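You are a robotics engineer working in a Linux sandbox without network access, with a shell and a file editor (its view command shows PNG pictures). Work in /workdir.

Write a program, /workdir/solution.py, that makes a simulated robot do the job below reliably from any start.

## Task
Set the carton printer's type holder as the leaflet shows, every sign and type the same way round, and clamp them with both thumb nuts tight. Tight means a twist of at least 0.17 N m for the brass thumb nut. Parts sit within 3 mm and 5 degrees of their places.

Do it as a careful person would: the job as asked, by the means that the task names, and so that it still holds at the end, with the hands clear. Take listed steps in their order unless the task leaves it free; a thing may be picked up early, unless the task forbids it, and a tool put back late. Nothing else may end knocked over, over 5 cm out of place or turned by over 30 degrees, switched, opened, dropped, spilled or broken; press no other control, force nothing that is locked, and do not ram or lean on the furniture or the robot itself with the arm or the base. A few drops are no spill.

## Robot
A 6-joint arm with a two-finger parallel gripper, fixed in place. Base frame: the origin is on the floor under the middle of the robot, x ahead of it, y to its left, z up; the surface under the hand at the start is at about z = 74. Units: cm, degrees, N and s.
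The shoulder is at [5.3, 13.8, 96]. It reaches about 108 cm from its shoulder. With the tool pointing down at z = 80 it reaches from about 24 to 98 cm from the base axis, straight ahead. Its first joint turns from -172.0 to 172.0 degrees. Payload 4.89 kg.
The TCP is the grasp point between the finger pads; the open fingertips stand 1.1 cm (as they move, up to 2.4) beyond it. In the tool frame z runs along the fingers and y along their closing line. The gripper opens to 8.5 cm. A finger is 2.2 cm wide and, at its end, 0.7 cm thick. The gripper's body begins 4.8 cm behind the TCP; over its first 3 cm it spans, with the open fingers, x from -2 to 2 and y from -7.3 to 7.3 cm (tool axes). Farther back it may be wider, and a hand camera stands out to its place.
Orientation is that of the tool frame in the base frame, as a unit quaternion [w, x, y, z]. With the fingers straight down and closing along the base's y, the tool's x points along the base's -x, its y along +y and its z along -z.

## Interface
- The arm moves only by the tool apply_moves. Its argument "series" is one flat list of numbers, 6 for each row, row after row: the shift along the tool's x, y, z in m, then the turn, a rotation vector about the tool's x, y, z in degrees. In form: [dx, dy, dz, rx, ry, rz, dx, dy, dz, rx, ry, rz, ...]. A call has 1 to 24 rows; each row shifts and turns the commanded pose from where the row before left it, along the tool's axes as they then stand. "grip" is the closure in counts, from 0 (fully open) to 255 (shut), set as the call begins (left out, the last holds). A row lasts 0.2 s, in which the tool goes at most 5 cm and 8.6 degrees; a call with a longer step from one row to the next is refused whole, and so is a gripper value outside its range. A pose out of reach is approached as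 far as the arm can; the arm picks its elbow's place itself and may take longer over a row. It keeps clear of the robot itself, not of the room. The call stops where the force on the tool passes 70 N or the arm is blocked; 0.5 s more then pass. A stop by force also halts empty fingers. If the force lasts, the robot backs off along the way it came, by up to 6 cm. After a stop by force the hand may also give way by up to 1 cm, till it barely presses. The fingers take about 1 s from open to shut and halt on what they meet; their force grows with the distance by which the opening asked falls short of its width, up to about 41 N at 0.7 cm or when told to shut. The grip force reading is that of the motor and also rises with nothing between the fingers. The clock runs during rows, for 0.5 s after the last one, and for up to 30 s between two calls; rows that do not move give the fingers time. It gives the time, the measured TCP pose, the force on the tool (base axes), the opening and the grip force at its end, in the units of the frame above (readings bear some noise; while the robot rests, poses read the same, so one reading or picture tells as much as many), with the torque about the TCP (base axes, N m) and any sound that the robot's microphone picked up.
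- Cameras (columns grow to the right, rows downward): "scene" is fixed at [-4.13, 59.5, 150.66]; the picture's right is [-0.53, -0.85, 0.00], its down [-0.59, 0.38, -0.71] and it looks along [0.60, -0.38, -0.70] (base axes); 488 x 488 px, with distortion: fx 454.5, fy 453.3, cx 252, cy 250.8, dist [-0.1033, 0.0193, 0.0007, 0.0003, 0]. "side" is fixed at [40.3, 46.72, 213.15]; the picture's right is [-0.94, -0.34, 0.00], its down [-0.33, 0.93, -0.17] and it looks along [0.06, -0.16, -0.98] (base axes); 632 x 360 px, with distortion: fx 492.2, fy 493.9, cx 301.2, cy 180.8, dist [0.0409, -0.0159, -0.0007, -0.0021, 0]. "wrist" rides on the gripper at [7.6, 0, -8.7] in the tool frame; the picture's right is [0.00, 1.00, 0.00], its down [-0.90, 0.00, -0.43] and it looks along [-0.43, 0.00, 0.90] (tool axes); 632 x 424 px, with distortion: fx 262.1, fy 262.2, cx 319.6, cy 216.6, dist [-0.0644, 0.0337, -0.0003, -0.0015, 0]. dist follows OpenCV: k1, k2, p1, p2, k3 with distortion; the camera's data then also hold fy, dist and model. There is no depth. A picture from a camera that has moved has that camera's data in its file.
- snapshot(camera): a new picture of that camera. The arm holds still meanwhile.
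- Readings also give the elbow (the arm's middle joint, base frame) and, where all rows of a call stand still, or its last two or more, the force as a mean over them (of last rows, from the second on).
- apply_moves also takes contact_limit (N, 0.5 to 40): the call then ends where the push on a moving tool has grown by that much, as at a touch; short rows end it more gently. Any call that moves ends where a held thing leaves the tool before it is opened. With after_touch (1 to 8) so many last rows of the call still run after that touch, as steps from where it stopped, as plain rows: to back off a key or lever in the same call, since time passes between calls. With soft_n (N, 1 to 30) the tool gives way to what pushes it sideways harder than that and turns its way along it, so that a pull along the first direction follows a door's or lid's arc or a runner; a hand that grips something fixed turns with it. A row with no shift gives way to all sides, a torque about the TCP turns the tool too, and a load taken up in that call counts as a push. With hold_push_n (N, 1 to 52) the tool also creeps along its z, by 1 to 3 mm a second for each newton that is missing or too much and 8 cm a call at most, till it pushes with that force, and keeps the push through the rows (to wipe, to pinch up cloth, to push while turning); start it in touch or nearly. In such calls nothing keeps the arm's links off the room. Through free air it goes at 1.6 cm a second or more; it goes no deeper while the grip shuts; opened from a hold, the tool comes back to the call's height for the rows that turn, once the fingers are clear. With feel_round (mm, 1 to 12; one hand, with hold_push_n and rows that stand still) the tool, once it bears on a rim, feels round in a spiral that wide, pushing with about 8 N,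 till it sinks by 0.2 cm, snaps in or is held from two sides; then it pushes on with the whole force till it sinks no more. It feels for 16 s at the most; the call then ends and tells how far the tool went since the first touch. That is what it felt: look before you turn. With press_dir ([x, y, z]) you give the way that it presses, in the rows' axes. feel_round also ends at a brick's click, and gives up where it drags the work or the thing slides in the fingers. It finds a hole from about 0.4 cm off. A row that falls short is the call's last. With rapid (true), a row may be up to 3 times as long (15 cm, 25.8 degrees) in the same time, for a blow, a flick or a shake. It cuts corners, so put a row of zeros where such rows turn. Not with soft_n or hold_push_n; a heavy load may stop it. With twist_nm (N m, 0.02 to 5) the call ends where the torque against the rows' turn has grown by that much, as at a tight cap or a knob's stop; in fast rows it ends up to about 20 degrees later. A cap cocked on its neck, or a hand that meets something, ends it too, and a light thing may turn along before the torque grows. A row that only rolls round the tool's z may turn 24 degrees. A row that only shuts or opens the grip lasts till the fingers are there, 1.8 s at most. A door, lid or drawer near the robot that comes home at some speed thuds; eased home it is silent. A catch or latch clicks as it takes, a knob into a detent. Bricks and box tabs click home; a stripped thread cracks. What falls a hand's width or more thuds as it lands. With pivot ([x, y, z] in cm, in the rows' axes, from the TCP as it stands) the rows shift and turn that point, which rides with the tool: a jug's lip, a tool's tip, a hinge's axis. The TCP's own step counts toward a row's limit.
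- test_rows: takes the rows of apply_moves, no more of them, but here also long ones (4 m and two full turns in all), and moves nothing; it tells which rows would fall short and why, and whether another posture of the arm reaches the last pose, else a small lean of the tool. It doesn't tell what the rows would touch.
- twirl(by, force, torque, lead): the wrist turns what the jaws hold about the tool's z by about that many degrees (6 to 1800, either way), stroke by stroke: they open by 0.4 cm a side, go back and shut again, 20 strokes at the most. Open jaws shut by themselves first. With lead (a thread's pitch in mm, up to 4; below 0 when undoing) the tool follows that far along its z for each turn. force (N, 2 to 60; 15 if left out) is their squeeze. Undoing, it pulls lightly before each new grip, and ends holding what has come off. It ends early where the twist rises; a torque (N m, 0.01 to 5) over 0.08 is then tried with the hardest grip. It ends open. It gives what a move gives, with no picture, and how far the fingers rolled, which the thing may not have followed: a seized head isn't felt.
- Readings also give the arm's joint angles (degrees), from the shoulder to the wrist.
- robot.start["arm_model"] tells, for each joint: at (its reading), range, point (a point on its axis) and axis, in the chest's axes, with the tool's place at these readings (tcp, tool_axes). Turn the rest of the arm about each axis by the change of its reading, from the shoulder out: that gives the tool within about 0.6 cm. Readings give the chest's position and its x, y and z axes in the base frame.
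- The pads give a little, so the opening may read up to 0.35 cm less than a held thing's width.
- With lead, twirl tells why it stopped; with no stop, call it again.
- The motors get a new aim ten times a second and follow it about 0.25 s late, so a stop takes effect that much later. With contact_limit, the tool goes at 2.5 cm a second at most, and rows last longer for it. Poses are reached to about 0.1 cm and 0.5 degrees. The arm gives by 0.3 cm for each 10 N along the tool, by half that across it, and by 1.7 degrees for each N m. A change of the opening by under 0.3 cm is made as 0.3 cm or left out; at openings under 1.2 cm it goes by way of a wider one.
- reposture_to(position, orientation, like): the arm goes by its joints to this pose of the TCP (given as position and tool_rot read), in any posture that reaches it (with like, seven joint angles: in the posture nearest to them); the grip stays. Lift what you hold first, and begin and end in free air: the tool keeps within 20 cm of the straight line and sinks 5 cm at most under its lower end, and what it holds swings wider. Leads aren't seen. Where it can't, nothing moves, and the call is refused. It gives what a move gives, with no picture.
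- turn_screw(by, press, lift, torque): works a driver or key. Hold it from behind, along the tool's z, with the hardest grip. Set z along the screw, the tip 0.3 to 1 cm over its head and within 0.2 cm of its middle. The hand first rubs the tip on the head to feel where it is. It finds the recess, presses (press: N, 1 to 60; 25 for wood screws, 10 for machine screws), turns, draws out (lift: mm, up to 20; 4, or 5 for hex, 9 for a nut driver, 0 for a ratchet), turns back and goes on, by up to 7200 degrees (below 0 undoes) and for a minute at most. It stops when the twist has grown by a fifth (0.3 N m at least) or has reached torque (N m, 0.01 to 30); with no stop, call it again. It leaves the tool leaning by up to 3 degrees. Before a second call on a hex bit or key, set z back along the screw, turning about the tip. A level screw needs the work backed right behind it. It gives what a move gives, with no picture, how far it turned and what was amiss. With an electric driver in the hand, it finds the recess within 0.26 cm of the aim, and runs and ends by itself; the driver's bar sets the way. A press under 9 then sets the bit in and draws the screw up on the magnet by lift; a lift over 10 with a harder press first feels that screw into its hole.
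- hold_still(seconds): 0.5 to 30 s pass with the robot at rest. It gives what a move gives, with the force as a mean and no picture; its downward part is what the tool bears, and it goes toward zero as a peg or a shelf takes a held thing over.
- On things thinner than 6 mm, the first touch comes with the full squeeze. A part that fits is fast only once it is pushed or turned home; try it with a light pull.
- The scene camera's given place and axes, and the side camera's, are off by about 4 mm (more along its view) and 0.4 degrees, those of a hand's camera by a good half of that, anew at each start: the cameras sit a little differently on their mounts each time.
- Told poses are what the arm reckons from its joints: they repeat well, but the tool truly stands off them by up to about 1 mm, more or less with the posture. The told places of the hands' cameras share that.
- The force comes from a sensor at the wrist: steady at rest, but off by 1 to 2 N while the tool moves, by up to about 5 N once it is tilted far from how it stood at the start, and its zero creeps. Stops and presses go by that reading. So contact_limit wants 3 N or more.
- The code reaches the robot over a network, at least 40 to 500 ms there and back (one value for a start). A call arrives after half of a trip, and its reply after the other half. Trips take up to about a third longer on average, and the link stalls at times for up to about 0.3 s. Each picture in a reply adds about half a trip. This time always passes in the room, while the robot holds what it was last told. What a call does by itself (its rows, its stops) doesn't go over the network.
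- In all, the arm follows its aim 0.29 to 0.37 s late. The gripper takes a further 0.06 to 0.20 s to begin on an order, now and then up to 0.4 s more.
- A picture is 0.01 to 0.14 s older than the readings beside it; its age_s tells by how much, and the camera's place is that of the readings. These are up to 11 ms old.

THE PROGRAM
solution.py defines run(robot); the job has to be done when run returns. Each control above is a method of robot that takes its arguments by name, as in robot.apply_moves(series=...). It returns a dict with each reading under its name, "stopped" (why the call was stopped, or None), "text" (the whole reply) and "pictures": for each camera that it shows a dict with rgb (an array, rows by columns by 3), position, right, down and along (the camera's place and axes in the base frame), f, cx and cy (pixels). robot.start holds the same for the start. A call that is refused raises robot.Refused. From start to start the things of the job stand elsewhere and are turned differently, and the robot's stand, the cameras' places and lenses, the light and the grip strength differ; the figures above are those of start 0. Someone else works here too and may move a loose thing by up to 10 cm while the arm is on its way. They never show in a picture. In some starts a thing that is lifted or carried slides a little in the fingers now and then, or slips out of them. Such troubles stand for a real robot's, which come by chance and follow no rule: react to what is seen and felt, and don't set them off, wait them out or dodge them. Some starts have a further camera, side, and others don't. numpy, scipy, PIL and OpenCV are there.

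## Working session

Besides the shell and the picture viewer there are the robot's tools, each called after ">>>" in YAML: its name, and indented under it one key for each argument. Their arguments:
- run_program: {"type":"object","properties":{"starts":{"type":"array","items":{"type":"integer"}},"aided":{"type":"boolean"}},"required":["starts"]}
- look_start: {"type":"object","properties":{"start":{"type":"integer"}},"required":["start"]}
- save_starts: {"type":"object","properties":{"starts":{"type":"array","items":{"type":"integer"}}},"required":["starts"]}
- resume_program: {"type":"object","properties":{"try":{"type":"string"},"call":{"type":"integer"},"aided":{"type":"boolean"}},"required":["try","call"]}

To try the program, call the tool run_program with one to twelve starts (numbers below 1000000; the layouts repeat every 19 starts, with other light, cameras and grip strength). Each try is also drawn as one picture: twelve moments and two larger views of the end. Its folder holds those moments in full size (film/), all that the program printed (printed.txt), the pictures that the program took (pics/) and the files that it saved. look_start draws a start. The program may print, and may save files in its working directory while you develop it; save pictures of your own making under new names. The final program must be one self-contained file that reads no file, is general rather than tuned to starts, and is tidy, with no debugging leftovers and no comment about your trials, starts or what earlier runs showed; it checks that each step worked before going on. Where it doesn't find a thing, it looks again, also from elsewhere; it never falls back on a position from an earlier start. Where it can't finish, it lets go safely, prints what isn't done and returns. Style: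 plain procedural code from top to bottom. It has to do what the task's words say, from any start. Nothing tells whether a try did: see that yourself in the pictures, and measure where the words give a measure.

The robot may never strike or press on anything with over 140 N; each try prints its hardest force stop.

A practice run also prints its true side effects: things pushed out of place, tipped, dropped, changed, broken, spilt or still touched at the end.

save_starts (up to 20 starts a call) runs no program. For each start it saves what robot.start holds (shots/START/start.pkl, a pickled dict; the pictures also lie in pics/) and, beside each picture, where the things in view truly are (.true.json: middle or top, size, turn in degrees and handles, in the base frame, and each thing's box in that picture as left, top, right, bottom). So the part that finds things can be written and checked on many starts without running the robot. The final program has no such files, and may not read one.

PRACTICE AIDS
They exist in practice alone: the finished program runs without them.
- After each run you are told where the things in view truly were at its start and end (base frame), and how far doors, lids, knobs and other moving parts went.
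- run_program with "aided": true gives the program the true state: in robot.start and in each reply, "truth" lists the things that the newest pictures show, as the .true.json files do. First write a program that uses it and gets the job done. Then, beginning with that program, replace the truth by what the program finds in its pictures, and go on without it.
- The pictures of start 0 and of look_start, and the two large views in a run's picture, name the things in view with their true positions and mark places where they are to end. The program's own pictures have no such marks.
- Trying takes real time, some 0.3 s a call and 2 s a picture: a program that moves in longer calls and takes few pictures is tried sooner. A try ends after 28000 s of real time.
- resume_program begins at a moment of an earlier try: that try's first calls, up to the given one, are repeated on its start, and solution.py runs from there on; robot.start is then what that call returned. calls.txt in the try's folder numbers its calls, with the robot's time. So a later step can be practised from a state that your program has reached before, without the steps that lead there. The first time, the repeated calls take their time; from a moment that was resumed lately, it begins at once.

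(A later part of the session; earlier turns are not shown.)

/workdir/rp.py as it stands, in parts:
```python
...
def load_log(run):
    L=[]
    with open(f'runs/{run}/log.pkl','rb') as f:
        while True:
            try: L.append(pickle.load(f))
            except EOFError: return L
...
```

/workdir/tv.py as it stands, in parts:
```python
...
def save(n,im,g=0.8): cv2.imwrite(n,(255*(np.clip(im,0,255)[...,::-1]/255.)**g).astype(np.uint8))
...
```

```bash
cd /workdir; cat src/d_tumble.py src/z_dev.py src/x_inject.py src/x_par.py src/x_notwirl.py; cat rp.py show.sh at.sh ed.py
```

```text
# ---------------------------------------------------------------- things that lie any way round

def within(polygons, points):
    mask = paint([(polygon, 1.0) for polygon in polygons], 14, 12)
    index = np.clip(np.round(points[..., :2] * 12).astype(int) + len(mask) // 2, 0, len(mask) - 1)
    return mask[index[..., 1], index[..., 0]] > 0.5


def material_at(name, points):
    """What a thing is made of at points of its own frame."""
    if name in PIECES:
        return np.where(points[:, 2] < 2.65, WOOD, np.where(within(SIGNS[name], points), INK, RUBBER))
    if name == "holder":
        blue = (points[:, 2] > POCKET_FLOOR + 0.05) & (np.abs(points[:, 0]) < 9) & ~within(pocket_outlines(), points)
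        return np.where(blue, PLASTIC, STEEL)
    return np.full(len(points), STEEL if name == "bar" else YELLOW if name in NUTS else OTHER)


def prisms_of(name):
    """A part's shape as a stack of (polygon, lower height, upper height)."""
    if name in NUTS:
        return [(arc(0, 0, radius, radius, 0, 360, 13)[1:], low, high)
                for radius, low, high in ((0.7, 0.0, 0.2), (NUT_RADIUS, 0.2, NUT_TOP))]
    if name == "bar":
        return [(oblong(0, 0, 12.8, 1.3), 0.0, BAR_FLAT), (oblong(0, 0, 7.0, 0.3), BAR_FLAT, BAR_TOP)]
    x, y = half_body(name)
    return [(oblong(0, 0, x, y + 0.4), 0.0, 0.8), (oblong(0, 0, x, y), 0.8, 2.85)]


def patches(prisms, spacing):
    """Cuts the faces of prisms into patches; returns their middles and their outward areas."""
    def spread(low, high):
        count = max(1, round((high - low) / spacing))
        return low + (np.arange(count) + 0.5) / count * (high - low), (high - low) / count

    rows = []
    for polygon, low, high in prisms:
        corners = np.array(polygon)
        (xs, wide), (ys, long), (zs, tall) = map(spread, (*corners.min(0), low), (*corners.max(0), high))
        cap = np.array(list(product(xs, ys)))
        rows += [(x, y, z, 0, 0, way * wide * long)
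                 for x, y in cap[within([polygon], cap)] for z, way in ((low, -1), (high, 1))]
        for a, b in zip(corners, np.roll(corners, -1, axis=0)):
            steps, step = spread(0, np.linalg.norm(b - a))
            x, y = (b - a) / np.linalg.norm(b - a)
            rows += [(a[0] + x * along, a[1] + y * along, z, y * step * tall, -x * step * tall, 0)
                     for along in steps for z in zs]
    return np.hsplit(np.array(rows, np.float32), 2)


@lru_cache(None)
def skin(name, spacing):
    """A part's surface patches, measured from its middle, with their materials and the ways from which each shows."""
    prisms = prisms_of(name)
    points, areas = patches(prisms, spacing)
    ways = Rotation.random(600, 0).apply((0, 0, 1))
    shown = ways @ areas.T > 0
    for reach, (polygon, low, high) in product((0.0, 0.15, 0.3, 0.5, 0.8, 1.2), prisms):
        probes = points + 0.05 * np.sign(areas) + reach * ways[:, None]
        own_side = (low < points[:, 2]) & (points[:, 2] < high) & (areas[:, 2] == 0)
        shown &= own_side | ~(within([polygon], probes) & (low < probes[..., 2]) & (probes[..., 2] < high))
    bare = shown.any(0)
    middle = np.float32((0, 0, top_of(name) / 2))
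    corners = np.float32([(*corner, z) for polygon, low, high in prisms for corner in polygon for z in (low, high)])
    return SimpleNamespace(points=points[bare] - middle, areas=areas[bare], materials=material_at(name, points[bare]),
                           hull=np.vstack([points[bare], corners]) - middle, ways=ways, shown=shown[:, bare])


def evidence(view, things):
    """Compares a picture, straightened, with the known things. For each pixel it gives their depth, and by how much
    each material would explain its colour better than they do."""
    lens = np.array([[200.0, 0, 250], [0, 200, 165], [0, 0, 1]])
    pixels = np.stack([*np.meshgrid(np.arange(500), np.arange(330)), np.ones((330, 500))], -1)
    eye, rays = view.frame[:3, 3], pixels @ np.linalg.inv(lens).T @ view.frame[:3, :3].T
    depth = (TABLE - eye[2]) / np.minimum(rays[..., 2], -0.01)
    known = np.where(depth < 50, CLOTH, OTHER)
    boxes = [(name, box) for name in things for box in boxes_of(name, things[name])]
    for name, (frame, low, high) in boxes + [("hand", box) for box in view.solids]:
        start, ways = local(frame, eye), rays @ frame[:3, :3] + 1e-9
        first, second = (low - start) / ways, (high - start) / ways
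        enter = np.minimum(first, second).max(-1)
        hit = (enter < np.maximum(first, second).min(-1)) & (0 < enter) & (enter < depth)
        depth[hit], known[hit] = enter[hit], material_at(name, start + ways[hit] * enter[hit, None])
    source = project(view, eye + rays).astype(np.float32)
    colours = cv2.remap(cv2.GaussianBlur(view.rgb, None, 0.8), source[..., 0], source[..., 1], cv2.INTER_LINEAR)
    known[~colours.any(-1)] = OTHER
    tones = np.log(colours + 6) @ np.array([[1, -1, 0], [0, 1, -1], [0, 1, 0]]).T
    if (known == CLOTH).any():
        tones -= np.median(tones[known == CLOTH], axis=0)
    fits = np.array([1 / (1 + np.sum(((tones - tone[:3]) / tone[3:]) ** 2, -1) ** 2) for tone in TONES])
    strange = (known == OTHER) | (known == CLOTH) & (cv2.blur(fits[CLOTH], (5, 5)) < 0.6)
    too_large = cv2.getStructuringElement(cv2.MORPH_ELLIPSE, (91, 91))
    known[cv2.morphologyEx(np.uint8(strange), cv2.MORPH_OPEN, too_large) > 0] = OTHER
    present = np.take_along_axis(fits, np.minimum(known, len(fits) - 1)[None], 0)
    gains = (fits - np.maximum(0.15, present)) * (known != OTHER)
    gains[:, [0, -1]] = gains[:, :, [0, -1]] = 0
    return SimpleNamespace(eye=eye, lens=lens @ view.frame[:3, :3].T, depth=depth.astype(np.float32),
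                           gains=gains.astype(np.float32))


def likely_places(name, sights, middle):
    """Places round a middle with their votes, those first where the pictures show most of a part's materials."""
    cells = np.mgrid[-20:20.1:0.5, -20:20.1:0.5, 0.7:6.5].reshape(3, -1).T + (*middle, TABLE)
    votes = 0
    for sight in sights:
        seen = (cells - sight.eye) @ sight.lens.T
        gains = cv2.blur(sight.gains[np.unique(skin(name, 0.4).materials)].max(0), (11, 11))
        votes += map_coordinates(gains, (seen[:, 1::-1] / seen[:, 2:]).T, order=0)
    order = np.argsort(-votes)
    return cells[order], votes[order]


def ground_map(things, middle):
    """Heights of the table and the known things round a place, a pixel to the millimetre."""
    layers = []
    for name, thing in things.items():
        for box in boxes_of(name, thing) if name != "leaflet" else []:
            points = filling([box])
            outline = cv2.convexHull(np.float32(points[:, :2] - middle))[:, 0]
            layers.append((points[:, 2].max(), outline, points[:, 2].max()))
    for pocket in pocket_outlines():
        outline = apply(things["holder"], [(*corner, 0) for corner in pocket])[:, :2] - middle
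        layers.append((TABLE + FRAME_TOP + 0.01, outline, TABLE + POCKET_FLOOR))
    layers.sort(key=lambda layer: layer[0])
    heights = paint([(outline, height - TABLE) for _, outline, height in layers], 40, 10)
    return TABLE + cv2.erode(heights, np.ones((3, 3)))


def rate(shape, turns, places, ground, middle, sights):
    """Lays a part on the ground at each turn and place. Returns where its middle comes to lie, and the area by which
    it explains the pictures better, less a little for lying high."""
    count = len(turns)
    hull = (turns.reshape(-1, 3) @ shape.hull.T).reshape(count, 3, -1)
    cells = (hull[:, :2] + (places[:, :2, None] - middle[:, None])) * 10 + len(ground) / 2
    cells = np.clip(cells, 0, len(ground) - 1).astype(int)
    rests = (ground[cells[:, 1], cells[:, 0]] - hull[:, 2]).max(1)
    places = np.column_stack([places[:, :2], np.maximum(places[:, 2], rests)])
    total = np.zeros(count)
    for sight in sights:
        seen = ((sight.lens @ turns).astype(np.float32).reshape(-1, 3) @ shape.points.T).reshape(count, 3, -1)
        seen += ((places - sight.eye) @ sight.lens.T)[..., None]
        depth = np.maximum(seen[:, 2], 1)
        rows, columns = (np.clip(seen[:, axis] / depth + 0.5, 0, size - 1).astype(int)
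                         for axis, size in zip((1, 0), sight.depth.shape))
        eyes = np.einsum("nij,ni->nj", turns, sight.eye - places).astype(np.float32)
        areas = np.maximum(eyes @ shape.areas.T - (shape.points * shape.areas).sum(1), 0) / depth
        areas *= shape.shown[(eyes @ shape.ways.T).argmax(1)] & (depth < sight.depth[rows, columns] + 0.3)
        total += (areas * sight.gains[shape.materials, rows, columns]).sum(1)
    size = np.linalg.norm(shape.areas, axis=1).sum() / 4
    return places, total / len(sights) / size - 0.1 * np.minimum(places[:, 2] - rests, 0.5)


def upside_down(views, middle):
    """Whether the pictures show the dark ring of a level nut's collar, which belongs underneath."""
    top, depths = middle + (0, 0, NUT_TOP / 2), []
    for view in views:
        colours, valid, grid = plan_view(view, top, top[2], 1.4, 25)
        light = np.log(colours[..., :2].sum(-1) + 12)
        central = np.linalg.norm(grid - top, axis=-1) < 0.45
        hole = grid[central][cv2.GaussianBlur(light, None, 4)[central].argmin()]
        dents = cv2.morphologyEx(light, cv2.MORPH_BLACKHAT, cv2.getStructuringElement(cv2.MORPH_ELLIPSE, (9, 9)))
        if valid[central].all():
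            depths.append(dents[np.abs(np.linalg.norm(grid - hole, axis=-1) - 0.72) < 0.12].mean())
    return bool(depths) and np.median(depths) > 0.04


def resting_turn(name, turn, middle, views):
    """The exact turn in which a part rests, if it is near one; outlines say little on a nut's lean or the bar's roll."""
    yaw, pitch, roll = Rotation.from_matrix(turn).as_euler("ZYX", degrees=True)
    if name in NUTS and abs(turn[2, 2]) > 0.85:
        pitch, roll = 0, 180 * upside_down(views, middle)
    elif name == "bar":
        pitch *= abs(pitch) > 1.5
        roll = 0 if abs(roll) < 25 else 132 * np.sign(roll) if abs(roll) > 100 else roll
    elif turn[2, 2] > 0.99:
        pitch = roll = 0
    else:
        return turn
    return Rotation.from_euler("ZYX", (yaw, pitch, roll), degrees=True).as_matrix()


def locate(name, views, things, middle):
    """The pose in which a part best explains what the pictures show besides the known things, and its rating.
    Many random poses are improved step by step; halfway, the best are also tried turned on to their other sides."""
    rng = np.random.default_rng(0)
    sights, ground = [evidence(view, things) for view in views], ground_map(things, middle)
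    fine = 0.14 if name in NUTS else 0.4 if name == "bar" else 0.28
    reach = np.abs(skin(name, fine).points).max(0)
    levers, stretch = np.hypot(np.roll(reach, 1), np.roll(reach, -1)), (4 if name == "bar" else 1, 1, 1)
    sides = Rotation.create_group("O").as_matrix()
    rolls = Rotation.from_rotvec(np.kron(np.arange(15, 360, 15)[:, None], np.eye(3)), degrees=True).as_matrix()

    def rated(turns, places, spacing):
        turns, places = turns.reshape(-1, 3, 3), places.reshape(-1, 3)
        lots = [rate(skin(name, spacing), turns[first:first + 200], places[first:first + 200], ground, middle, sights)
                for first in range(0, len(turns), 200)]
        return (turns, *map(np.concatenate, zip(*lots)))

    def improved(turns, places, ratings, schedule):
        for keep, stride in schedule:
            best = np.argsort(-ratings)[:keep]
            jolts = rng.normal(0, stride, (keep, max(12, 900 // keep), 6))
            jolts *= rng.random(jolts.shape) < 0.6
            jolts[:, 0] = 0
            swings = Rotation.from_rotvec((jolts[..., 3:] / levers).reshape(-1, 3)).as_matrix().reshape(keep, -1, 3, 3)
            places = places[best, None] + np.einsum("nij,nmj->nmi", turns[best], jolts[..., :3] * stretch)
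            places[:, 1::3, 2] = TABLE
            turns, places, ratings = rated(turns[best, None] @ swings, places, fine if keep < 50 else 2.5 * fine)
            best = np.arange(keep) * jolts.shape[1] + ratings.reshape(keep, -1).argmax(1)
            turns, places, ratings = turns[best], places[best], ratings[best]
        order = np.argsort(-ratings)
        return turns[order], places[order], ratings[order]

    places = rng.choice(likely_places(name, sights, middle)[0][:800 if name == "bar" else 200], 12000)
    turns = Rotation.from_euler("z", rng.uniform(-np.pi, np.pi, (12000, 1))).as_matrix() @ rng.choice(sides, 12000)
    turns[::2] = Rotation.random(6000, rng).as_matrix()
    turns, places, _ = improved(*rated(turns, places, 2.5 * fine),
                                [(300, 0.6), (200, 0.5), (120, 0.4), (60, 0.4), (30, 0.3), (20, 0.25)])
    turned = turns[:8, None] @ np.vstack([sides, rolls])
    turns, places, ratings = improved(*rated(turned, np.repeat(places[:8], turned.shape[1], 0), fine),
                                      [(200, 0.2), (100, 0.2), (40, 0.2), (20, 0.2), (10, 0.15), (6, 0.12),
                                       (4, 0.1), (3, 0.07), (2, 0.05), (2, 0.04)])
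    frame = pose(places[0])
    frame[:3, :3] = resting_turn(name, turns[0], places[0], views)
    frame[2, 3] = min(places[0, 2] + 0.2, rated(frame[:3, :3], places[0] - (0, 0, 0.3), fine)[1][0, 2])
    return frame @ pose((0, 0, -top_of(name) / 2)), ratings[0]




# ======== DEV ONLY
import pickle as _pk, time as _time
np.set_printoptions(suppress=True, precision=2, linewidth=200)
import builtins as _b
def _dp(*a):
    with open('dev.txt', 'a') as f: _b.print(*a, file=f)
def print(*a):
    _dp(*a); _b.print('#%d' % _state.n, *a)
_log = []; _state = SimpleNamespace(clock=0.0, n=0, truth={}, t0=_time.time())
_NM = {'umbrella': 'umbrella block', 'glass': 'glass block', 'arrows': 'arrows block', '2': 'figure two type', 'F': 'letter ef type', '7': 'figure seven type', '4': 'figure four type', 'R': 'letter ar type', 'T': 'letter tee type', 'bar': 'clamp bar', 'holder': 'type holder', 'one nut': 'brass thumb nut', 'other nut': 'brass thumb nut'}
class _Rec:
    def __init__(s, robot): s._r = robot; s.start = robot.start; s.Refused = robot.Refused; s.n = 0; s._save('start', {}, robot.start)
    def _save(s, k, a, r):
        with open('log.pkl', 'ab') as f: _pk.dump((k, a, r), f)
    def __getattr__(s, k):
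        def f(**a):
            r = getattr(s._r, k)(**a); s.n += 1; _state.n = s.n; s._save(k, a, r)
            if r.get('truth'): _state.truth = r['truth']
            if k == 'snapshot': _dp('   #%d snap' % s.n)
            else:
                _state.clock = r['clock']; t = told_pose(r)
                _dp('   #%d %.0fs %s %s -> %s h%.1f gap %.2f F%s %s' % (s.n, r['clock'], k[:5], {x: (len(y) // 6 if x == 'series' else y) for x, y in a.items()}, t[:3, 3], yaw_of(t), r['finger_gap'], r['wrist_force'], ('Tz %.2f ' % r['ft_torque'][2]) * (a.get('series', [0])[-1] == 1.8) + (r['stopped'] or '')[:70]), r.get('fingers rolled', ''))
            return r
        return f
def _pp(f): return 'None' if f is None else '%s y%.1f l%.1f' % (f[:3, 3], yaw_of(f), lean_of(f))
def _true(name):
    return [(t['centre'], t['yaw'], t['tilt']) for t in _state.truth if t['name'] == _NM.get(name)]
def _wrap(name, show):
    g = globals()[name]
    def f(*a, **k):
        r = g(*a, **k); _dp(' ' + name, show(r, *a)); return r
    f.__name__ = name; globals()[name] = f
_lastfit = [0]
_fit0 = fit
def fit(*a, **k):
    r = _fit0(*a, **k); _lastfit[:] = [r[1], r[0]]; return r
_wrap('calibrate', lambda r, j: '%s %s %s leaflet %s' % (j.mount[:3, 3], Rotation.from_matrix((np.linalg.inv(drawn_mount()) @ j.mount)[:3, :3]).as_rotvec(degrees=True), _pp(j.things['holder']), _pp(np.linalg.inv(j.things['holder']) @ j.things['leaflet'])))
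_wrap('take_stock', lambda r, j, *a: '; '.join('%s %s' % (n, _pp(j.things[n])) for n in r))
_wrap('best_grip', lambda g, j, *a: '%s direct %d tilt %d roll %d lean %.0f w %.1f open %.1f drawback %.2f room %.2f tool %s part %s true %s' % (g.name, g.direct, g.tilt, g.roll, lean_of(g.tool), g.width, g.opening, g.drawback, clearance(filling(hand_boxes(g.tool, g.opening)), obstacles(j, g.name)), _pp(g.tool), _pp(j.things[g.name]), _true(g.name)))
def _mid(n, f): return 'None' if f is None else '%s y%.0f tilt %.0f' % (middle_of(n, f), yaw_of(f), np.degrees(np.arccos(np.clip(f[2, 2], -1, 1))))
def _rel(r, j, n, p):
    tr = sorted(_true(n), key=lambda t: np.hypot(*(t[0][:2] - (j.things[n][:2, 3] if n in j.things else p))))[:1]
    if n in j.awry or n not in j.things or (tr and tr[0][2] > 2): print('DEV', n, _mid(n, j.things.get(n)), 'true', tr, 'awry' * (n in j.awry))
    return '%s %s true %s' % (n, _mid(n, j.things.get(n)), _true(n))
_wrap('relocate', _rel)
_wrap('locate', lambda r, n, *a: '%s q%.2f %s' % (n, r[1], _mid(n, r[0])))
_wrap('upside_down', lambda r, *a: str(r))
_wrap('twist_withstood', lambda r, *a: '%.2f' % r)
_wrap('refind_holder', lambda r, j: _pp(j.things['holder']))
_wrap('measure_load', lambda r, j, v, w: '%s q%.2f true %s' % (_pp(j.held.offset), _lastfit[0], _true(j.held.name)))
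_wrap('follow_holder', lambda r, j, v: '%s q%.2f' % (_pp(None if r is None else np.linalg.inv(j.things['holder']) @ r), _lastfit[0]))
_wrap('underside_height', lambda r, j: '%.2f' % r)
_wrap('top_height', lambda r, *a: '%.2f' % r)
_wrap('in_pocket', lambda r, j, n, v: '%s %s %s q%.2f true %s' % (n, r, _pp(np.linalg.inv(j.things['holder'] @ pose((*POCKETS[n], POCKET_FLOOR))) @ _lastfit[1]), _lastfit[0], _true(n)))
def _slid(r, j, v):
    x = j.held.offset[2, 3]
    if not hasattr(j.held, '_x'): j.held._x = x
    if abs(x - j.held._x) > 0.12: print('DEV slid', j.held.name, '%.2f -> %.2f' % (j.held._x, x), _true(j.held.name)); j.held._x = x
    return ''
_ml = measure_load
def measure_load(j, v, *a):
    r = _ml(j, v, *a); _slid(r, j, v); return r
_run0 = run
def run(robot):
    _run0(_Rec(robot)); print('real time %.0f' % (_time.time() - _state.t0))

import random as _random
_inj = SimpleNamespace(rng=None, seen={}, P=0.6, step=4.0)
_lu = line_up
def line_up(job, place, height, turn):
    if _inj.rng is None: _inj.rng = _random.Random(int(abs(job.robot.start['position'][0] * 1000)) + SEED)
    rng, name = _inj.rng, job.held.name
    _inj.seen[name] = _inj.seen.get(name, 0) + 1
    if _inj.seen[name] == 1 and rng.random() < (PROB if name in POCKETS else PROB2):
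        holder = job.things['holder']
        target = cruising(job, holder @ pose((*place, 2), turn) @ np.linalg.inv(job.held.offset))
        path = [job.aim] + between(job, job.aim, target, STEP)
        near = [q for q, p in enumerate(path) if apart(p, target) < 14]; i = max(0, rng.choice(near) - 1)
        move(job, [path[i]])
        held, job.held = job.held, None
        move(job, [path[min(i + 3, len(path) - 1)]], STEP, grip=int(255 * (1 - (held.width + 1.0) / 8.5)))
        job.astray[name] = job.tool[:2, 3]
        raise Setback(f"INJECT {name} at {local(holder, job.tool[:3, 3])[:2]}")
    return _lu(job, place, height, turn)
SEED, PROB, PROB2, STEP = 1, 0.6, 1.0, 4.0

def screw_down(job):
    set_fingers(job, 3.5); return 0.3
_th = top_height
def top_height(job, place, expected):
    return expected if tuple(place) in STUDS else _th(job, place, expected)
"""Replays a run's log through the run's own solution.py; hooks may look at the state."""
import pickle,importlib.util,sys,io,contextlib,numpy as np
np.set_printoptions(suppress=True,precision=2,linewidth=200)
def load_log(run):
    L=[]
    with open(f'runs/{run}/log.pkl','rb') as f:
        while True:
            try: L.append(pickle.load(f))
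            except EOFError: return L
class End(Exception): pass
class Fake:
    class Refused(Exception): pass
    def __init__(s,L): s.L=L; s.start=L[0][2]; s.n=0; s.truth=[]
    def __getattr__(s,k):
        def f(**a):
            s.n+=1
            if s.n>=len(s.L): raise End
            kk,aa,r=s.L[s.n]; assert kk==k,(s.n,kk,k)
            if r.get('truth'): s.truth=r['truth']
            return r
        return f
def module(run):
    src=open(f'runs/{run}/solution.py').read().split('# ======== DEV ONLY')[0]
    import types; m=types.ModuleType('m'); exec(src,m.__dict__); return m
def hook(m,name,after):
    g=getattr(m,name)
    def f(*a,**k):
        r=g(*a,**k); after(r,*a,**k); return r
    f.__name__=name; setattr(m,name,f)
def play(m,run):
    R=Fake(load_log(run))
    try: m.run(R)
    except End: pass
#!/bin/bash
# show.sh run from to
sed -n "${2:-1},${3:-9999}p" runs/$1/dev.txt | sed "s/stopped in row \([0-9]*\): the force on the tool changed by as much as was as.*/STOP r\1/; s/stopped in row 4: it sank and bears again.*/SANK/; s/'series': //; s/'contact_limit'/cl/; s/apply //" | cut -c1-${4:-190}
#!/bin/bash
# at.sh run call lines width
n=$(grep -n "  #$2 " runs/$1/dev.txt | head -1 | cut -d: -f1); ./show.sh $1 $n $((n+$3)) ${4:-170}
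def sub(f,a,b):
    f='/workdir/src/'+f; s=open(f).read(); assert s.count(a)==1,(f,a,s.count(a)); open(f,'w').write(s.replace(a,b))
def fn(f,name,new):
    """replaces a top-level function"""
    import re
    f='/workdir/src/'+f; s=open(f).read()
    m=re.search(r'^def %s\(.*?(?=^\S|\Z)'%name,s,re.S|re.M) 
    m=re.search(r'^def %s\(.*?\n(?=\n\n|\Z)'%name,s,re.S|re.M); assert m,name
    rest=s[m.end():]
    open(f,'w').write(s[:m.start()]+(new.strip('\n')+'\n'+rest if new else rest.lstrip('\n')))
```

```bash
cd /workdir; ./at.sh 021_start15 375 75 260
```

```text
   #375 809s {13} -> [70.1  37.48 93.48] h62.9 gap 8.51 F[-0.3, 0.9, 0.4]  
   #376 snap
 take_stock 
 take_stock 
 take_stock 
 take_stock 
 locate bar q0.43 [57.72 30.79 74.87] y-51 tilt 132
   #377 837s {1, 'grip': 0} -> [70.09 37.49 93.49] h63.0 gap 8.51 F[-0.3, 0.9, 0.5]  
   #378 838s {4} -> [59.09 33.4  93.62] h63.0 gap 8.51 F[0.5, 0.8, 0.0]  
   #379 snap
   #380 842s {13} -> [55.13 32.04 93.69] h152.9 gap 8.51 F[1.0, 1.3, -0.3]  
   #381 snap
   #382 845s {13} -> [56.35 28.15 93.58] h-117.1 gap 8.51 F[0.4, 1.2, -0.2]  
   #383 snap
   #384 849s {13} -> [60.39 29.47 93.52] h-27.1 gap 8.51 F[-0.9, 0.3, 0.1]  
   #385 snap
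 take_stock 
 take_stock 
 take_stock one nut [45.45 45.59 74.  ] y0.0 l0.0
 take_stock one nut [45.08 45.91 74.  ] y0.0 l0.0
 locate bar q0.47 [57.89 30.66 74.87] y-52 tilt 132
DEV bar [57.89 30.66 74.87] y-52 tilt 132 true [([57.7, 30.6, 74.9], 129.0, 132)] awry
 relocate bar [57.89 30.66 74.87] y-52 tilt 132 true [([57.7, 30.6, 74.9], 129.0, 132)]
 best_grip bar direct 0 tilt 15 roll 90 lean 44 w 0.8 open 1.6 drawback 1.59 room -0.54 tool [58.96 32.03 77.56] y-41.5 l44.1 part [57.34 30.22 75.5 ] y-51.7 l48.0 true [([57.7, 30.6, 74.9], 129.0, 132)]
   #386 881s {1, 'grip': 207} -> [60.39 29.47 93.53] h-27.1 gap 1.57 F[-1.0, 0.4, 0.0]  
   #387 883s {9} -> [61.3  36.1  82.39] h-41.5 gap 1.57 F[-0.4, 1.3, 2.0]  
   #388 886s {15, cl: 6} -> [59.71 33.26 78.95] h-41.5 gap 1.57 F[-1.2, 1.0, 3.9] STOP r12
the fingers met something on their way down to bar
   #389 888s {4} -> [61.31 36.13 82.35] h-41.5 gap 1.57 F[-0.6, 1.2, 2.0]  
   #390 889s {2} -> [61.31 36.1  86.  ] h-41.5 gap 1.57 F[-0.4, 1.4, 1.5]  
   #391 891s {1, 'grip': 0} -> [61.31 36.1  86.01] h-41.5 gap 8.51 F[-0.5, 1.4, 1.8]  
   #392 893s {9} -> [60.58 29.32 93.61] h-27.4 gap 8.51 F[-0.8, 0.6, -0.5]  
   #393 snap
   #394 896s {13} -> [56.56 28.04 93.64] h-117.3 gap 8.51 F[0.4, 1.0, -0.7]  
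   #395 snap
   #396 900s {13} -> [55.27 32.06 93.62] h152.8 gap 8.51 F[0.9, 0.4, 0.1]  
   #397 snap
   #398 903s {13} -> [59.3  33.32 93.59] h62.4 gap 8.51 F[-0.7, 0.1, 0.1]  
   #399 snap
 take_stock 
 take_stock one nut [45.46 45.6  74.  ] y0.0 l0.0
 take_stock 
 take_stock 
 locate bar q0.48 [57.9  30.65 74.87] y-51 tilt 132
DEV bar [57.9  30.65 74.87] y-51 tilt 132 true [([57.7, 30.6, 74.9], 129.0, 132)] awry
 relocate bar [57.9  30.65 74.87] y-51 tilt 132 true [([57.7, 30.6, 74.9], 129.0, 132)]
 best_grip bar direct 0 tilt 0 roll -90 lean 42 w 0.8 open 2.4 drawback 1.36 room -0.57 tool [59.11 31.62 77.41] y128.6 l42.0 part [57.35 30.21 75.5 ] y-51.4 l48.0 true [([57.7, 30.6, 74.9], 129.0, 132)]
   #400 935s {1, 'grip': 183} -> [59.3  33.33 93.6 ] h62.5 gap 2.36 F[-0.6, 0.5, -0.1]  
   #401 939s {15} -> [62.66 34.48 82.44] h128.7 gap 2.36 F[-1.9, 0.7, 2.2]  
   #402 941s {15, cl: 6} -> [60.4  32.64 79.23] h128.8 gap 2.36 F[-2.7, 0.5, 4.0] STOP r11
the fingers met something on their way down to bar
   #403 943s {4} -> [62.64 34.47 82.48] h128.8 gap 2.36 F[-1.8, 0.7, 1.3]  
   #404 944s {2} -> [62.64 34.47 86.01] h128.8 gap 2.36 F[-1.6, 0.6, 1.3]  
   #405 946s {1, 'grip': 0} -> [62.63 34.47 86.  ] h128.7 gap 8.51 F[-1.4, 0.5, 1.3]  
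   #406 949s {15} -> [59.23 33.32 93.57] h62.4 gap 8.51 F[0.4, 0.8, 0.2]  
   #407 snap
   #408 953s {13} -> [55.2  32.11 93.58] h152.4 gap 8.51 F[1.0, 0.9, -0.1]  
   #409 snap
   #410 956s {13} -> [56.49 28.08 93.62] h-117.7 gap 8.51 F[0.2, 0.8, -0.7]  
   #411 snap
   #412 960s {13} -> [60.51 29.33 93.58] h-27.6 gap 8.51 F[-0.7, 0.0, 0.4]  
   #413 snap
 take_stock 
 take_stock 
 take_stock one nut [45.45 45.59 74.  ] y0.0 l0.0
 take_stock 
 locate bar q0.47 [57.84 30.71 74.87] y-52 tilt 132
DEV bar [57.84 30.71 74.87] y-52 tilt 132 true [([57.7, 30.6, 74.9], 129.0, 132)] awry
 relocate bar [57.84 30.71 74.87] y-52 tilt 132 true [([57.7, 30.6, 74.9], 129.0, 132)]
 best_grip bar direct 0 tilt 30 roll 90 lean 50 w 0.8 open 2.4 drawback 1.84 room -0.53 tool [55.58 36.3  77.58] y-30.4 l49.9 part [57.29 30.27 75.5 ] y-51.5 l48.0 true [([57.7, 30.6, 74.9], 129.0, 132)]
   #414 990s {1, 'grip': 183} -> [60.51 29.33 93.59] h-27.7 gap 2.39 F[-0.6, 0.1, 0.0]  
   #415 993s {9} -> [56.76 42.46 82.82] h-30.6 gap 2.39 F[1.2, 1.9, 2.2]  
   #416 996s {18, cl: 6} -> [55.82 37.66 78.84] h-30.7 gap 2.39 F[0.8, 1.4, 3.3] STOP r16
the fingers met something on their way down to bar
   #417 998s {4} -> [56.66 42.17 82.65] h-30.7 gap 2.39 F[1.0, 2.0, 1.8]  
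   #418 999s {2} -> [56.71 42.18 85.93] h-30.8 gap 2.39 F[0.8, 2.1, 1.2]  
```

```bash
cd /workdir; grep -n "best_grip bar" runs/021_start15/dev.txt | cut -c1-200; grep -n "best_grip bar" runs/021_start17/dev.txt | cut -c1-200; grep calibrate runs/021_start1[57]/dev.txt; ls runs/021_start15 runs/021_start15/pics | head -30; ls runs/021_start15/pics | sed -n 95,130p
```

```text
550: best_grip bar direct 1 tilt 0 roll 0 lean 0 w 0.6 open 2.2 drawback -0.48 room 8.10 tool [48.78 25.24 77.38] y-73.1 l0.0 part [48.2  27.16 74.  ] y106.9 l0.0 true [([48.2, 27.2, 74.9], 107.0, 0)]
555: best_grip bar direct 1 tilt 0 roll 0 lean 0 w 0.6 open 2.2 drawback -0.48 room 8.08 tool [48.84 25.27 77.38] y-73.1 l0.0 part [48.25 27.18 74.  ] y106.9 l0.0 true [([48.2, 27.2, 74.9], 107.0, 0)]
596: best_grip bar direct 0 tilt 15 roll 90 lean 44 w 0.8 open 1.6 drawback 1.59 room -0.54 tool [58.96 32.03 77.56] y-41.5 l44.1 part [57.34 30.22 75.5 ] y-51.7 l48.0 true [([57.7, 30.6, 74.9], 129.0
619: best_grip bar direct 0 tilt 0 roll -90 lean 42 w 0.8 open 2.4 drawback 1.36 room -0.57 tool [59.11 31.62 77.41] y128.6 l42.0 part [57.35 30.21 75.5 ] y-51.4 l48.0 true [([57.7, 30.6, 74.9], 129.0
642: best_grip bar direct 0 tilt 30 roll 90 lean 50 w 0.8 open 2.4 drawback 1.84 room -0.53 tool [55.58 36.3  77.58] y-30.4 l49.9 part [57.29 30.27 75.5 ] y-51.5 l48.0 true [([57.7, 30.6, 74.9], 129.0
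665: best_grip bar direct 0 tilt -30 roll -90 lean 50 w 0.8 open 2.4 drawback 1.84 room -0.53 tool [55.7  36.35 77.58] y149.1 l49.9 part [57.36 30.31 75.5 ] y128.0 l48.0 true [([57.7, 30.6, 74.9], 129
688: best_grip bar direct 0 tilt 0 roll 90 lean 42 w 0.8 open 1.6 drawback 1.82 room -0.54 tool [55.94 35.58 77.41] y-51.8 l42.0 part [57.25 30.26 75.5 ] y-51.8 l48.0 true [([57.7, 30.6, 74.9], 129.0,
711: best_grip bar direct 0 tilt 0 roll -90 lean 42 w 0.8 open 1.6 drawback 1.82 room -0.52 tool [55.94 35.54 77.41] y128.8 l42.0 part [57.31 30.23 75.5 ] y-51.2 l48.0 true [([57.7, 30.6, 74.9], 129.0
734: best_grip bar direct 0 tilt 0 roll 90 lean 42 w 0.8 open 2.4 drawback 1.36 room -0.57 tool [58.99 31.74 77.41] y-51.5 l42.0 part [57.23 30.34 75.5 ] y-51.5 l48.0 true [([57.7, 30.6, 74.9], 129.0,
757: best_grip bar direct 0 tilt 0 roll -90 lean 42 w 0.8 open 2.4 drawback 1.36 room -0.55 tool [59.03 31.71 77.41] y128.8 l42.0 part [57.27 30.29 75.5 ] y-51.2 l48.0 true [([57.7, 30.6, 74.9], 129.0
780: best_grip bar direct 0 tilt 30 roll 90 lean 50 w 0.8 open 1.6 drawback 2.00 room -0.50 tool [55.5  36.35 77.58] y-30.2 l49.9 part [57.24 30.32 75.5 ] y-51.3 l48.0 true [([57.7, 30.6, 74.9], 129.0
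803: best_grip bar direct 0 tilt -30 roll -90 lean 50 w 0.8 open 1.6 drawback 2.00 room -0.50 tool [55.48 36.36 77.58] y149.7 l49.9 part [57.21 30.33 75.5 ] y-51.4 l48.0 true [([57.7, 30.6, 74.9], 129
826: best_grip bar direct 0 tilt 0 roll 90 lean 42 w 0.8 open 1.6 drawback 1.82 room -0.55 tool [55.95 35.57 77.41] y-51.4 l42.0 part [57.3  30.26 75.5 ] y-51.4 l48.0 true [([57.7, 30.6, 74.9], 129.0,
849: best_grip bar direct 0 tilt 0 roll -90 lean 42 w 0.8 open 1.6 drawback 1.82 room -0.54 tool [55.98 35.52 77.41] y128.6 l42.0 part [57.34 30.21 75.5 ] y-51.4 l48.0 true [([57.7, 30.6, 74.9], 129.0
872: best_grip bar direct 0 tilt 0 roll 90 lean 42 w 0.8 open 2.4 drawback 1.36 room -0.54 tool [58.97 31.81 77.41] y-51.5 l42.0 part [57.2 30.4 75.5] y-51.5 l48.0 true [([57.7, 30.6, 74.9], 129.0, 13
895: best_grip bar direct 0 tilt 0 roll -90 lean 42 w 0.8 open 2.4 drawback 1.36 room -0.54 tool [59.08 31.77 77.41] y127.9 l42.0 part [57.3  30.39 75.5 ] y127.9 l48.0 true [([57.7, 30.6, 74.9], 129.0
918: best_grip bar direct 0 tilt 0 roll 90 lean 42 w 0.8 open 1.6 drawback 1.82 room -0.65 tool [62.18 27.76 77.41] y-51.3 l42.0 part [57.29 30.24 75.5 ] y-51.3 l48.0 true [([57.7, 30.6, 74.9], 129.0,
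597: best_grip bar direct 1 tilt 0 roll 0 lean 0 w 0.6 open 2.2 drawback -0.48 room 3.61 tool [53.2  10.7  77.38] y132.3 l0.0 part [54.55  9.22 74.  ] y132.3 l0.0 true [([54.5, 9.3, 74.9], -48.0, 0)]
602: best_grip bar direct 1 tilt 0 roll 0 lean 0 w 0.6 open 2.2 drawback -0.48 room 4.96 tool [59.52  3.73 77.38] y132.3 l0.0 part [60.87  2.25 74.  ] y132.3 l0.0 true [([54.5, 9.3, 74.9], -48.0, 0)]
606: best_grip bar direct 1 tilt 0 roll 0 lean 0 w 0.6 open 2.2 drawback -0.48 room 3.54 tool [53.13 10.7  77.38] y132.3 l0.0 part [54.48  9.22 74.  ] y132.3 l0.0 true [([54.5, 9.3, 74.9], -48.0, 0)]
610: best_grip bar direct 1 tilt 0 roll 0 lean 0 w 0.6 open 2.2 drawback -0.48 room 4.96 tool [59.48  3.78 77.38] y132.3 l0.0 part [60.83  2.3  74.  ] y132.3 l0.0 true [([54.5, 9.3, 74.9], -48.0, 0)]
614: best_grip bar direct 1 tilt 0 roll 0 lean 0 w 0.6 open 2.2 drawback -0.48 room 3.69 tool [53.14 10.7  77.38] y132.3 l0.0 part [54.48  9.22 74.  ] y132.3 l0.0 true [([54.5, 9.3, 74.9], -48.0, 0)]
618: best_grip bar direct 1 tilt 0 roll 0 lean 0 w 0.6 open 2.2 drawback -0.48 room 3.71 tool [53.16 10.77 77.38] y132.3 l0.0 part [54.5   9.29 74.  ] y132.3 l0.0 true [([54.5, 9.3, 74.9], -48.0, 0)]
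659: best_grip bar direct 0 tilt 0 roll -90 lean 42 w 0.8 open 1.6 drawback 1.82 room -0.42 tool [63.76 12.41 77.41] y112.6 l42.0 part [59.75 16.16 75.5 ] y-67.4 l48.0 true [([60.3, 16.1, 74.9], -67.0
682: best_grip bar direct 0 tilt 0 roll 90 lean 42 w 0.8 open 1.6 drawback 1.82 room -0.51 tool [63.82 12.34 77.41] y-67.2 l42.0 part [59.8  16.08 75.5 ] y-67.2 l48.0 true [([60.3, 16.1, 74.9], -67.0,
705: best_grip bar direct 0 tilt 15 roll -90 lean 44 w 0.8 open 3.0 drawback 1.31 room -0.70 tool [62.21 16.61 77.56] y102.0 l44.1 part [59.83 16.08 75.5 ] y112.2 l48.0 true [([60.3, 16.1, 74.9], -67.
728: best_grip bar direct 0 tilt 0 roll 90 lean 42 w 0.8 open 1.6 drawback 1.82 room -0.52 tool [63.82 12.23 77.41] y-68.0 l42.0 part [59.85 16.03 75.5 ] y112.0 l48.0 true [([60.3, 16.1, 74.9], -67.0,
751: best_grip bar direct 0 tilt 0 roll -90 lean 42 w 0.8 open 1.6 drawback 1.82 room -0.50 tool [63.83 12.18 77.41] y112.2 l42.0 part [59.85 15.96 75.5 ] y112.2 l48.0 true [([60.3, 16.1, 74.9], -67.0
774: best_grip bar direct 0 tilt -15 roll 90 lean 44 w 0.8 open 3.0 drawback 1.31 room -0.70 tool [62.18 16.54 77.56] y-77.4 l44.1 part [59.82 15.99 75.5 ] y-67.3 l48.0 true [([60.3, 16.1, 74.9], -67.
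797: best_grip bar direct 0 tilt 0 roll -90 lean 42 w 0.8 open 1.6 drawback 1.82 room -0.40 tool [63.7  12.49 77.41] y112.5 l42.0 part [59.71 16.25 75.5 ] y-67.5 l48.0 true [([60.3, 16.1, 74.9], -67.0
820: best_grip bar direct 0 tilt 0 roll 90 lean 42 w 0.8 open 1.6 drawback 1.82 room -0.46 tool [63.75 12.52 77.41] y-67.1 l42.0 part [59.73 16.25 75.5 ] y-67.1 l48.0 true [([60.3, 16.1, 74.9], -67.0,
843: best_grip bar direct 0 tilt 30 roll -90 lean 50 w 0.8 open 3.0 drawback 1.72 room -0.67 tool [64.26 11.55 77.74] y90.8 l49.9 part [59.87 16.02 75.66] y111.9 l48.0 true [([60.3, 16.1, 74.9], -67.0
878: best_grip bar direct 1 tilt 0 roll 0 lean 0 w 0.6 open 2.2 drawback -0.48 room 1.21 tool [59.15 13.01 77.38] y-62.0 l0.0 part [58.21 14.78 74.  ] y118.0 l0.0 true [([58.2, 14.8, 74.9], -62.0, 0)]
883: best_grip bar direct 1 tilt 0 roll 0 lean 0 w 0.6 open 2.2 drawback -0.48 room 1.26 tool [59.12 12.99 77.38] y-62.0 l0.0 part [58.18 14.75 74.  ] y118.0 l0.0 true [([58.2, 14.8, 74.9], -62.0, 0)]
runs/021_start15/dev.txt: calibrate [ 7.56 -0.19 -8.96] [-0.03 -0.18  0.04] [67.84 36.44 74.  ] y-43.6 l0.0 leaflet [-7.4  15.78 -0.37] y-12.0 l0.0
runs/021_start17/dev.txt: calibrate [ 7.37  0.26 -8.53] [0.06 0.02 0.01] [67.82 22.26 74.  ] y-54.3 l0.0 leaflet [-4.96 13.08  0.09] y8.0 l0.0
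runs/021_start15:
calls.txt
dev.txt
film
film.png
log.pkl
pics
printed.txt
solution.py

runs/021_start15/pics:
000_scene.json
000_scene.png
000_side.json
000_side.png
000_wrist.json
000_wrist.png
001_scene.json
001_scene.png
004_wrist.json
004_wrist.png
007_wrist.json
007_wrist.png
009_wrist.json
009_wrist.png
012_wrist.json
012_wrist.png
014_wrist.json
014_wrist.png
017_wrist.json
188_wrist.json
188_wrist.png
191_wrist.json
191_wrist.png
194_wrist.json
194_wrist.png
200_wrist.json
200_wrist.png
207_wrist.json
207_wrist.png
212_wrist.json
212_wrist.png
218_wrist.json
218_wrist.png
220_wrist.json
220_wrist.png
222_wrist.json
222_wrist.png
224_wrist.json
224_wrist.png
228_wrist.json
228_wrist.png
232_wrist.json
232_wrist.png
240_wrist.json
240_wrist.png
242_wrist.json
242_wrist.png
244_wrist.json
244_wrist.png
246_wrist.json
246_wrist.png
250_wrist.json
250_wrist.png
252_wrist.json
252_wrist.png
```

```bash
cd /workdir; python - <<'E'
from PIL import Image
import glob
fs=['runs/021_start15/pics/%d_wrist.png'%n for n in (379,381,383,385)]
ims=[Image.open(f) for f in fs]
W=Image.new('RGB',(632*2,424*2))
for i,im in enumerate(ims): W.paste(im,((i%2)*632,(i//2)*424))
W.save('a0.png')
E
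```

```text
Traceback (most recent call last):
  File "<stdin>", line 4, in <module>
FileNotFoundError: [Errno 2] No such file or directory: 'runs/021_start15/pics/379_wrist.png'
```

View /workdir/a0.png

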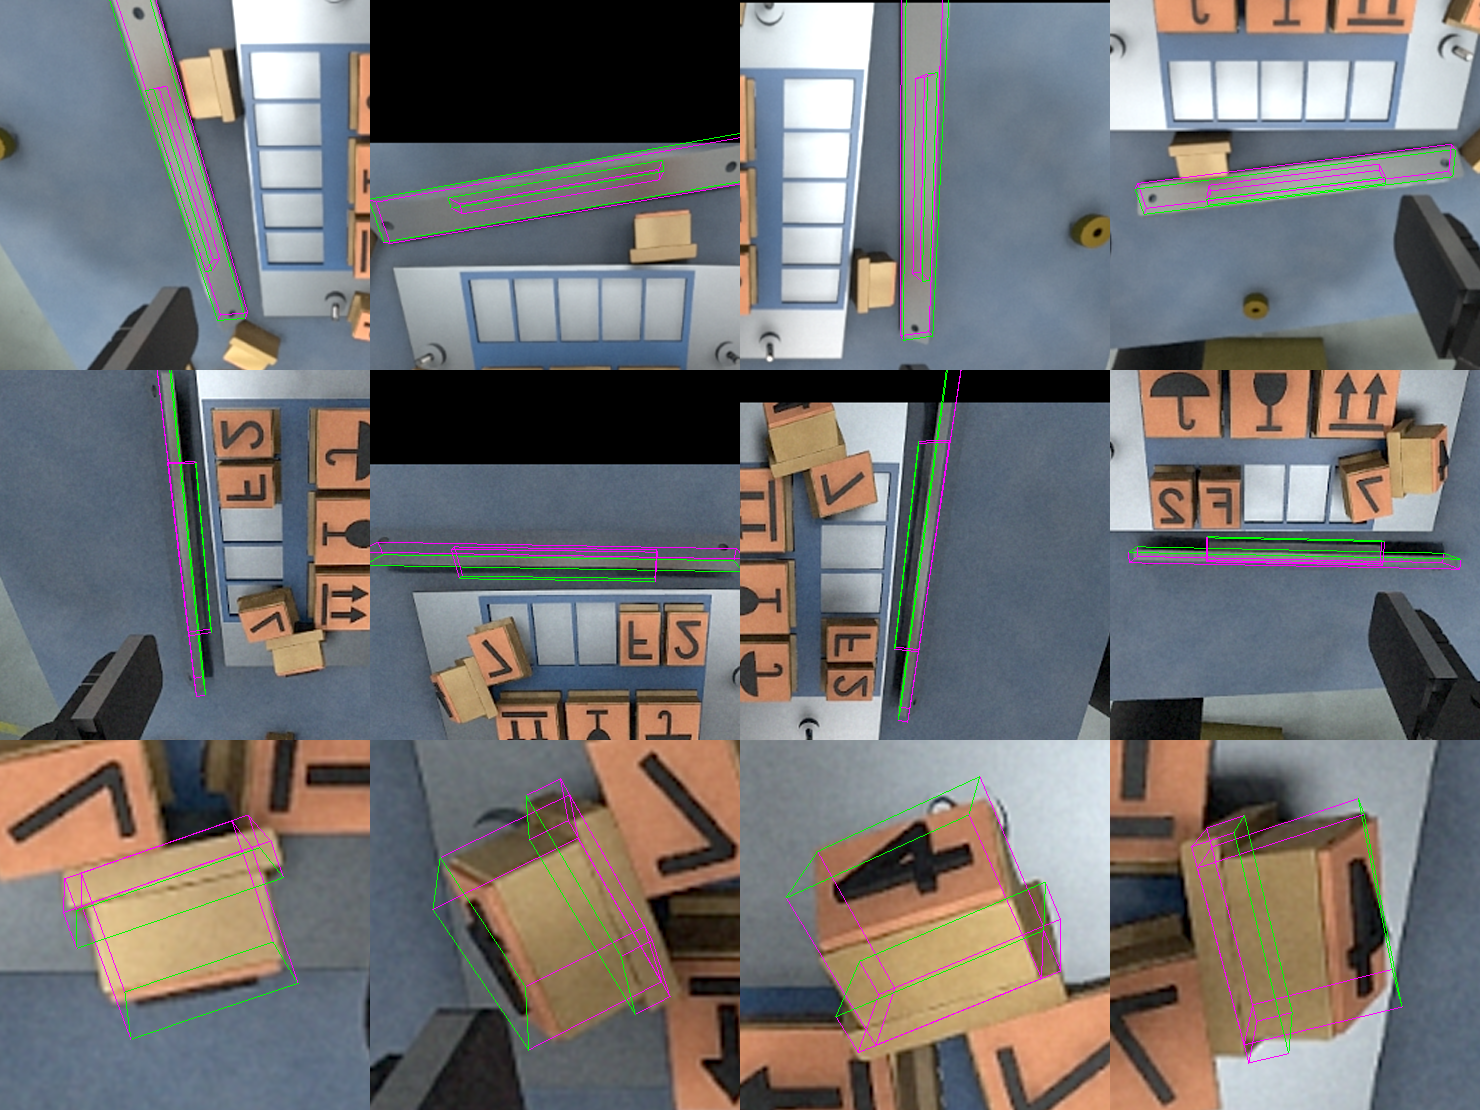

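```bash
cd /workdir; cat > pv.py <<'E'
import sys,rp,numpy as np
from PIL import Image
run=sys.argv[1]; L=rp.load_log(run)
ims=[Image.fromarray(np.asarray(L[int(n)][2]['pictures']['wrist']['rgb'],np.uint8)) for n in sys.argv[3:]]
W=Image.new('RGB',(632*2,424*((len(ims)+1)//2)))
for i,im in enumerate(ims): W.paste(im,((i%2)*632,(i//2)*424))
W.save(sys.argv[2])
E
python pv.py 021_start15 a0.png 379 381 383 385
```

```text
(no output)
```

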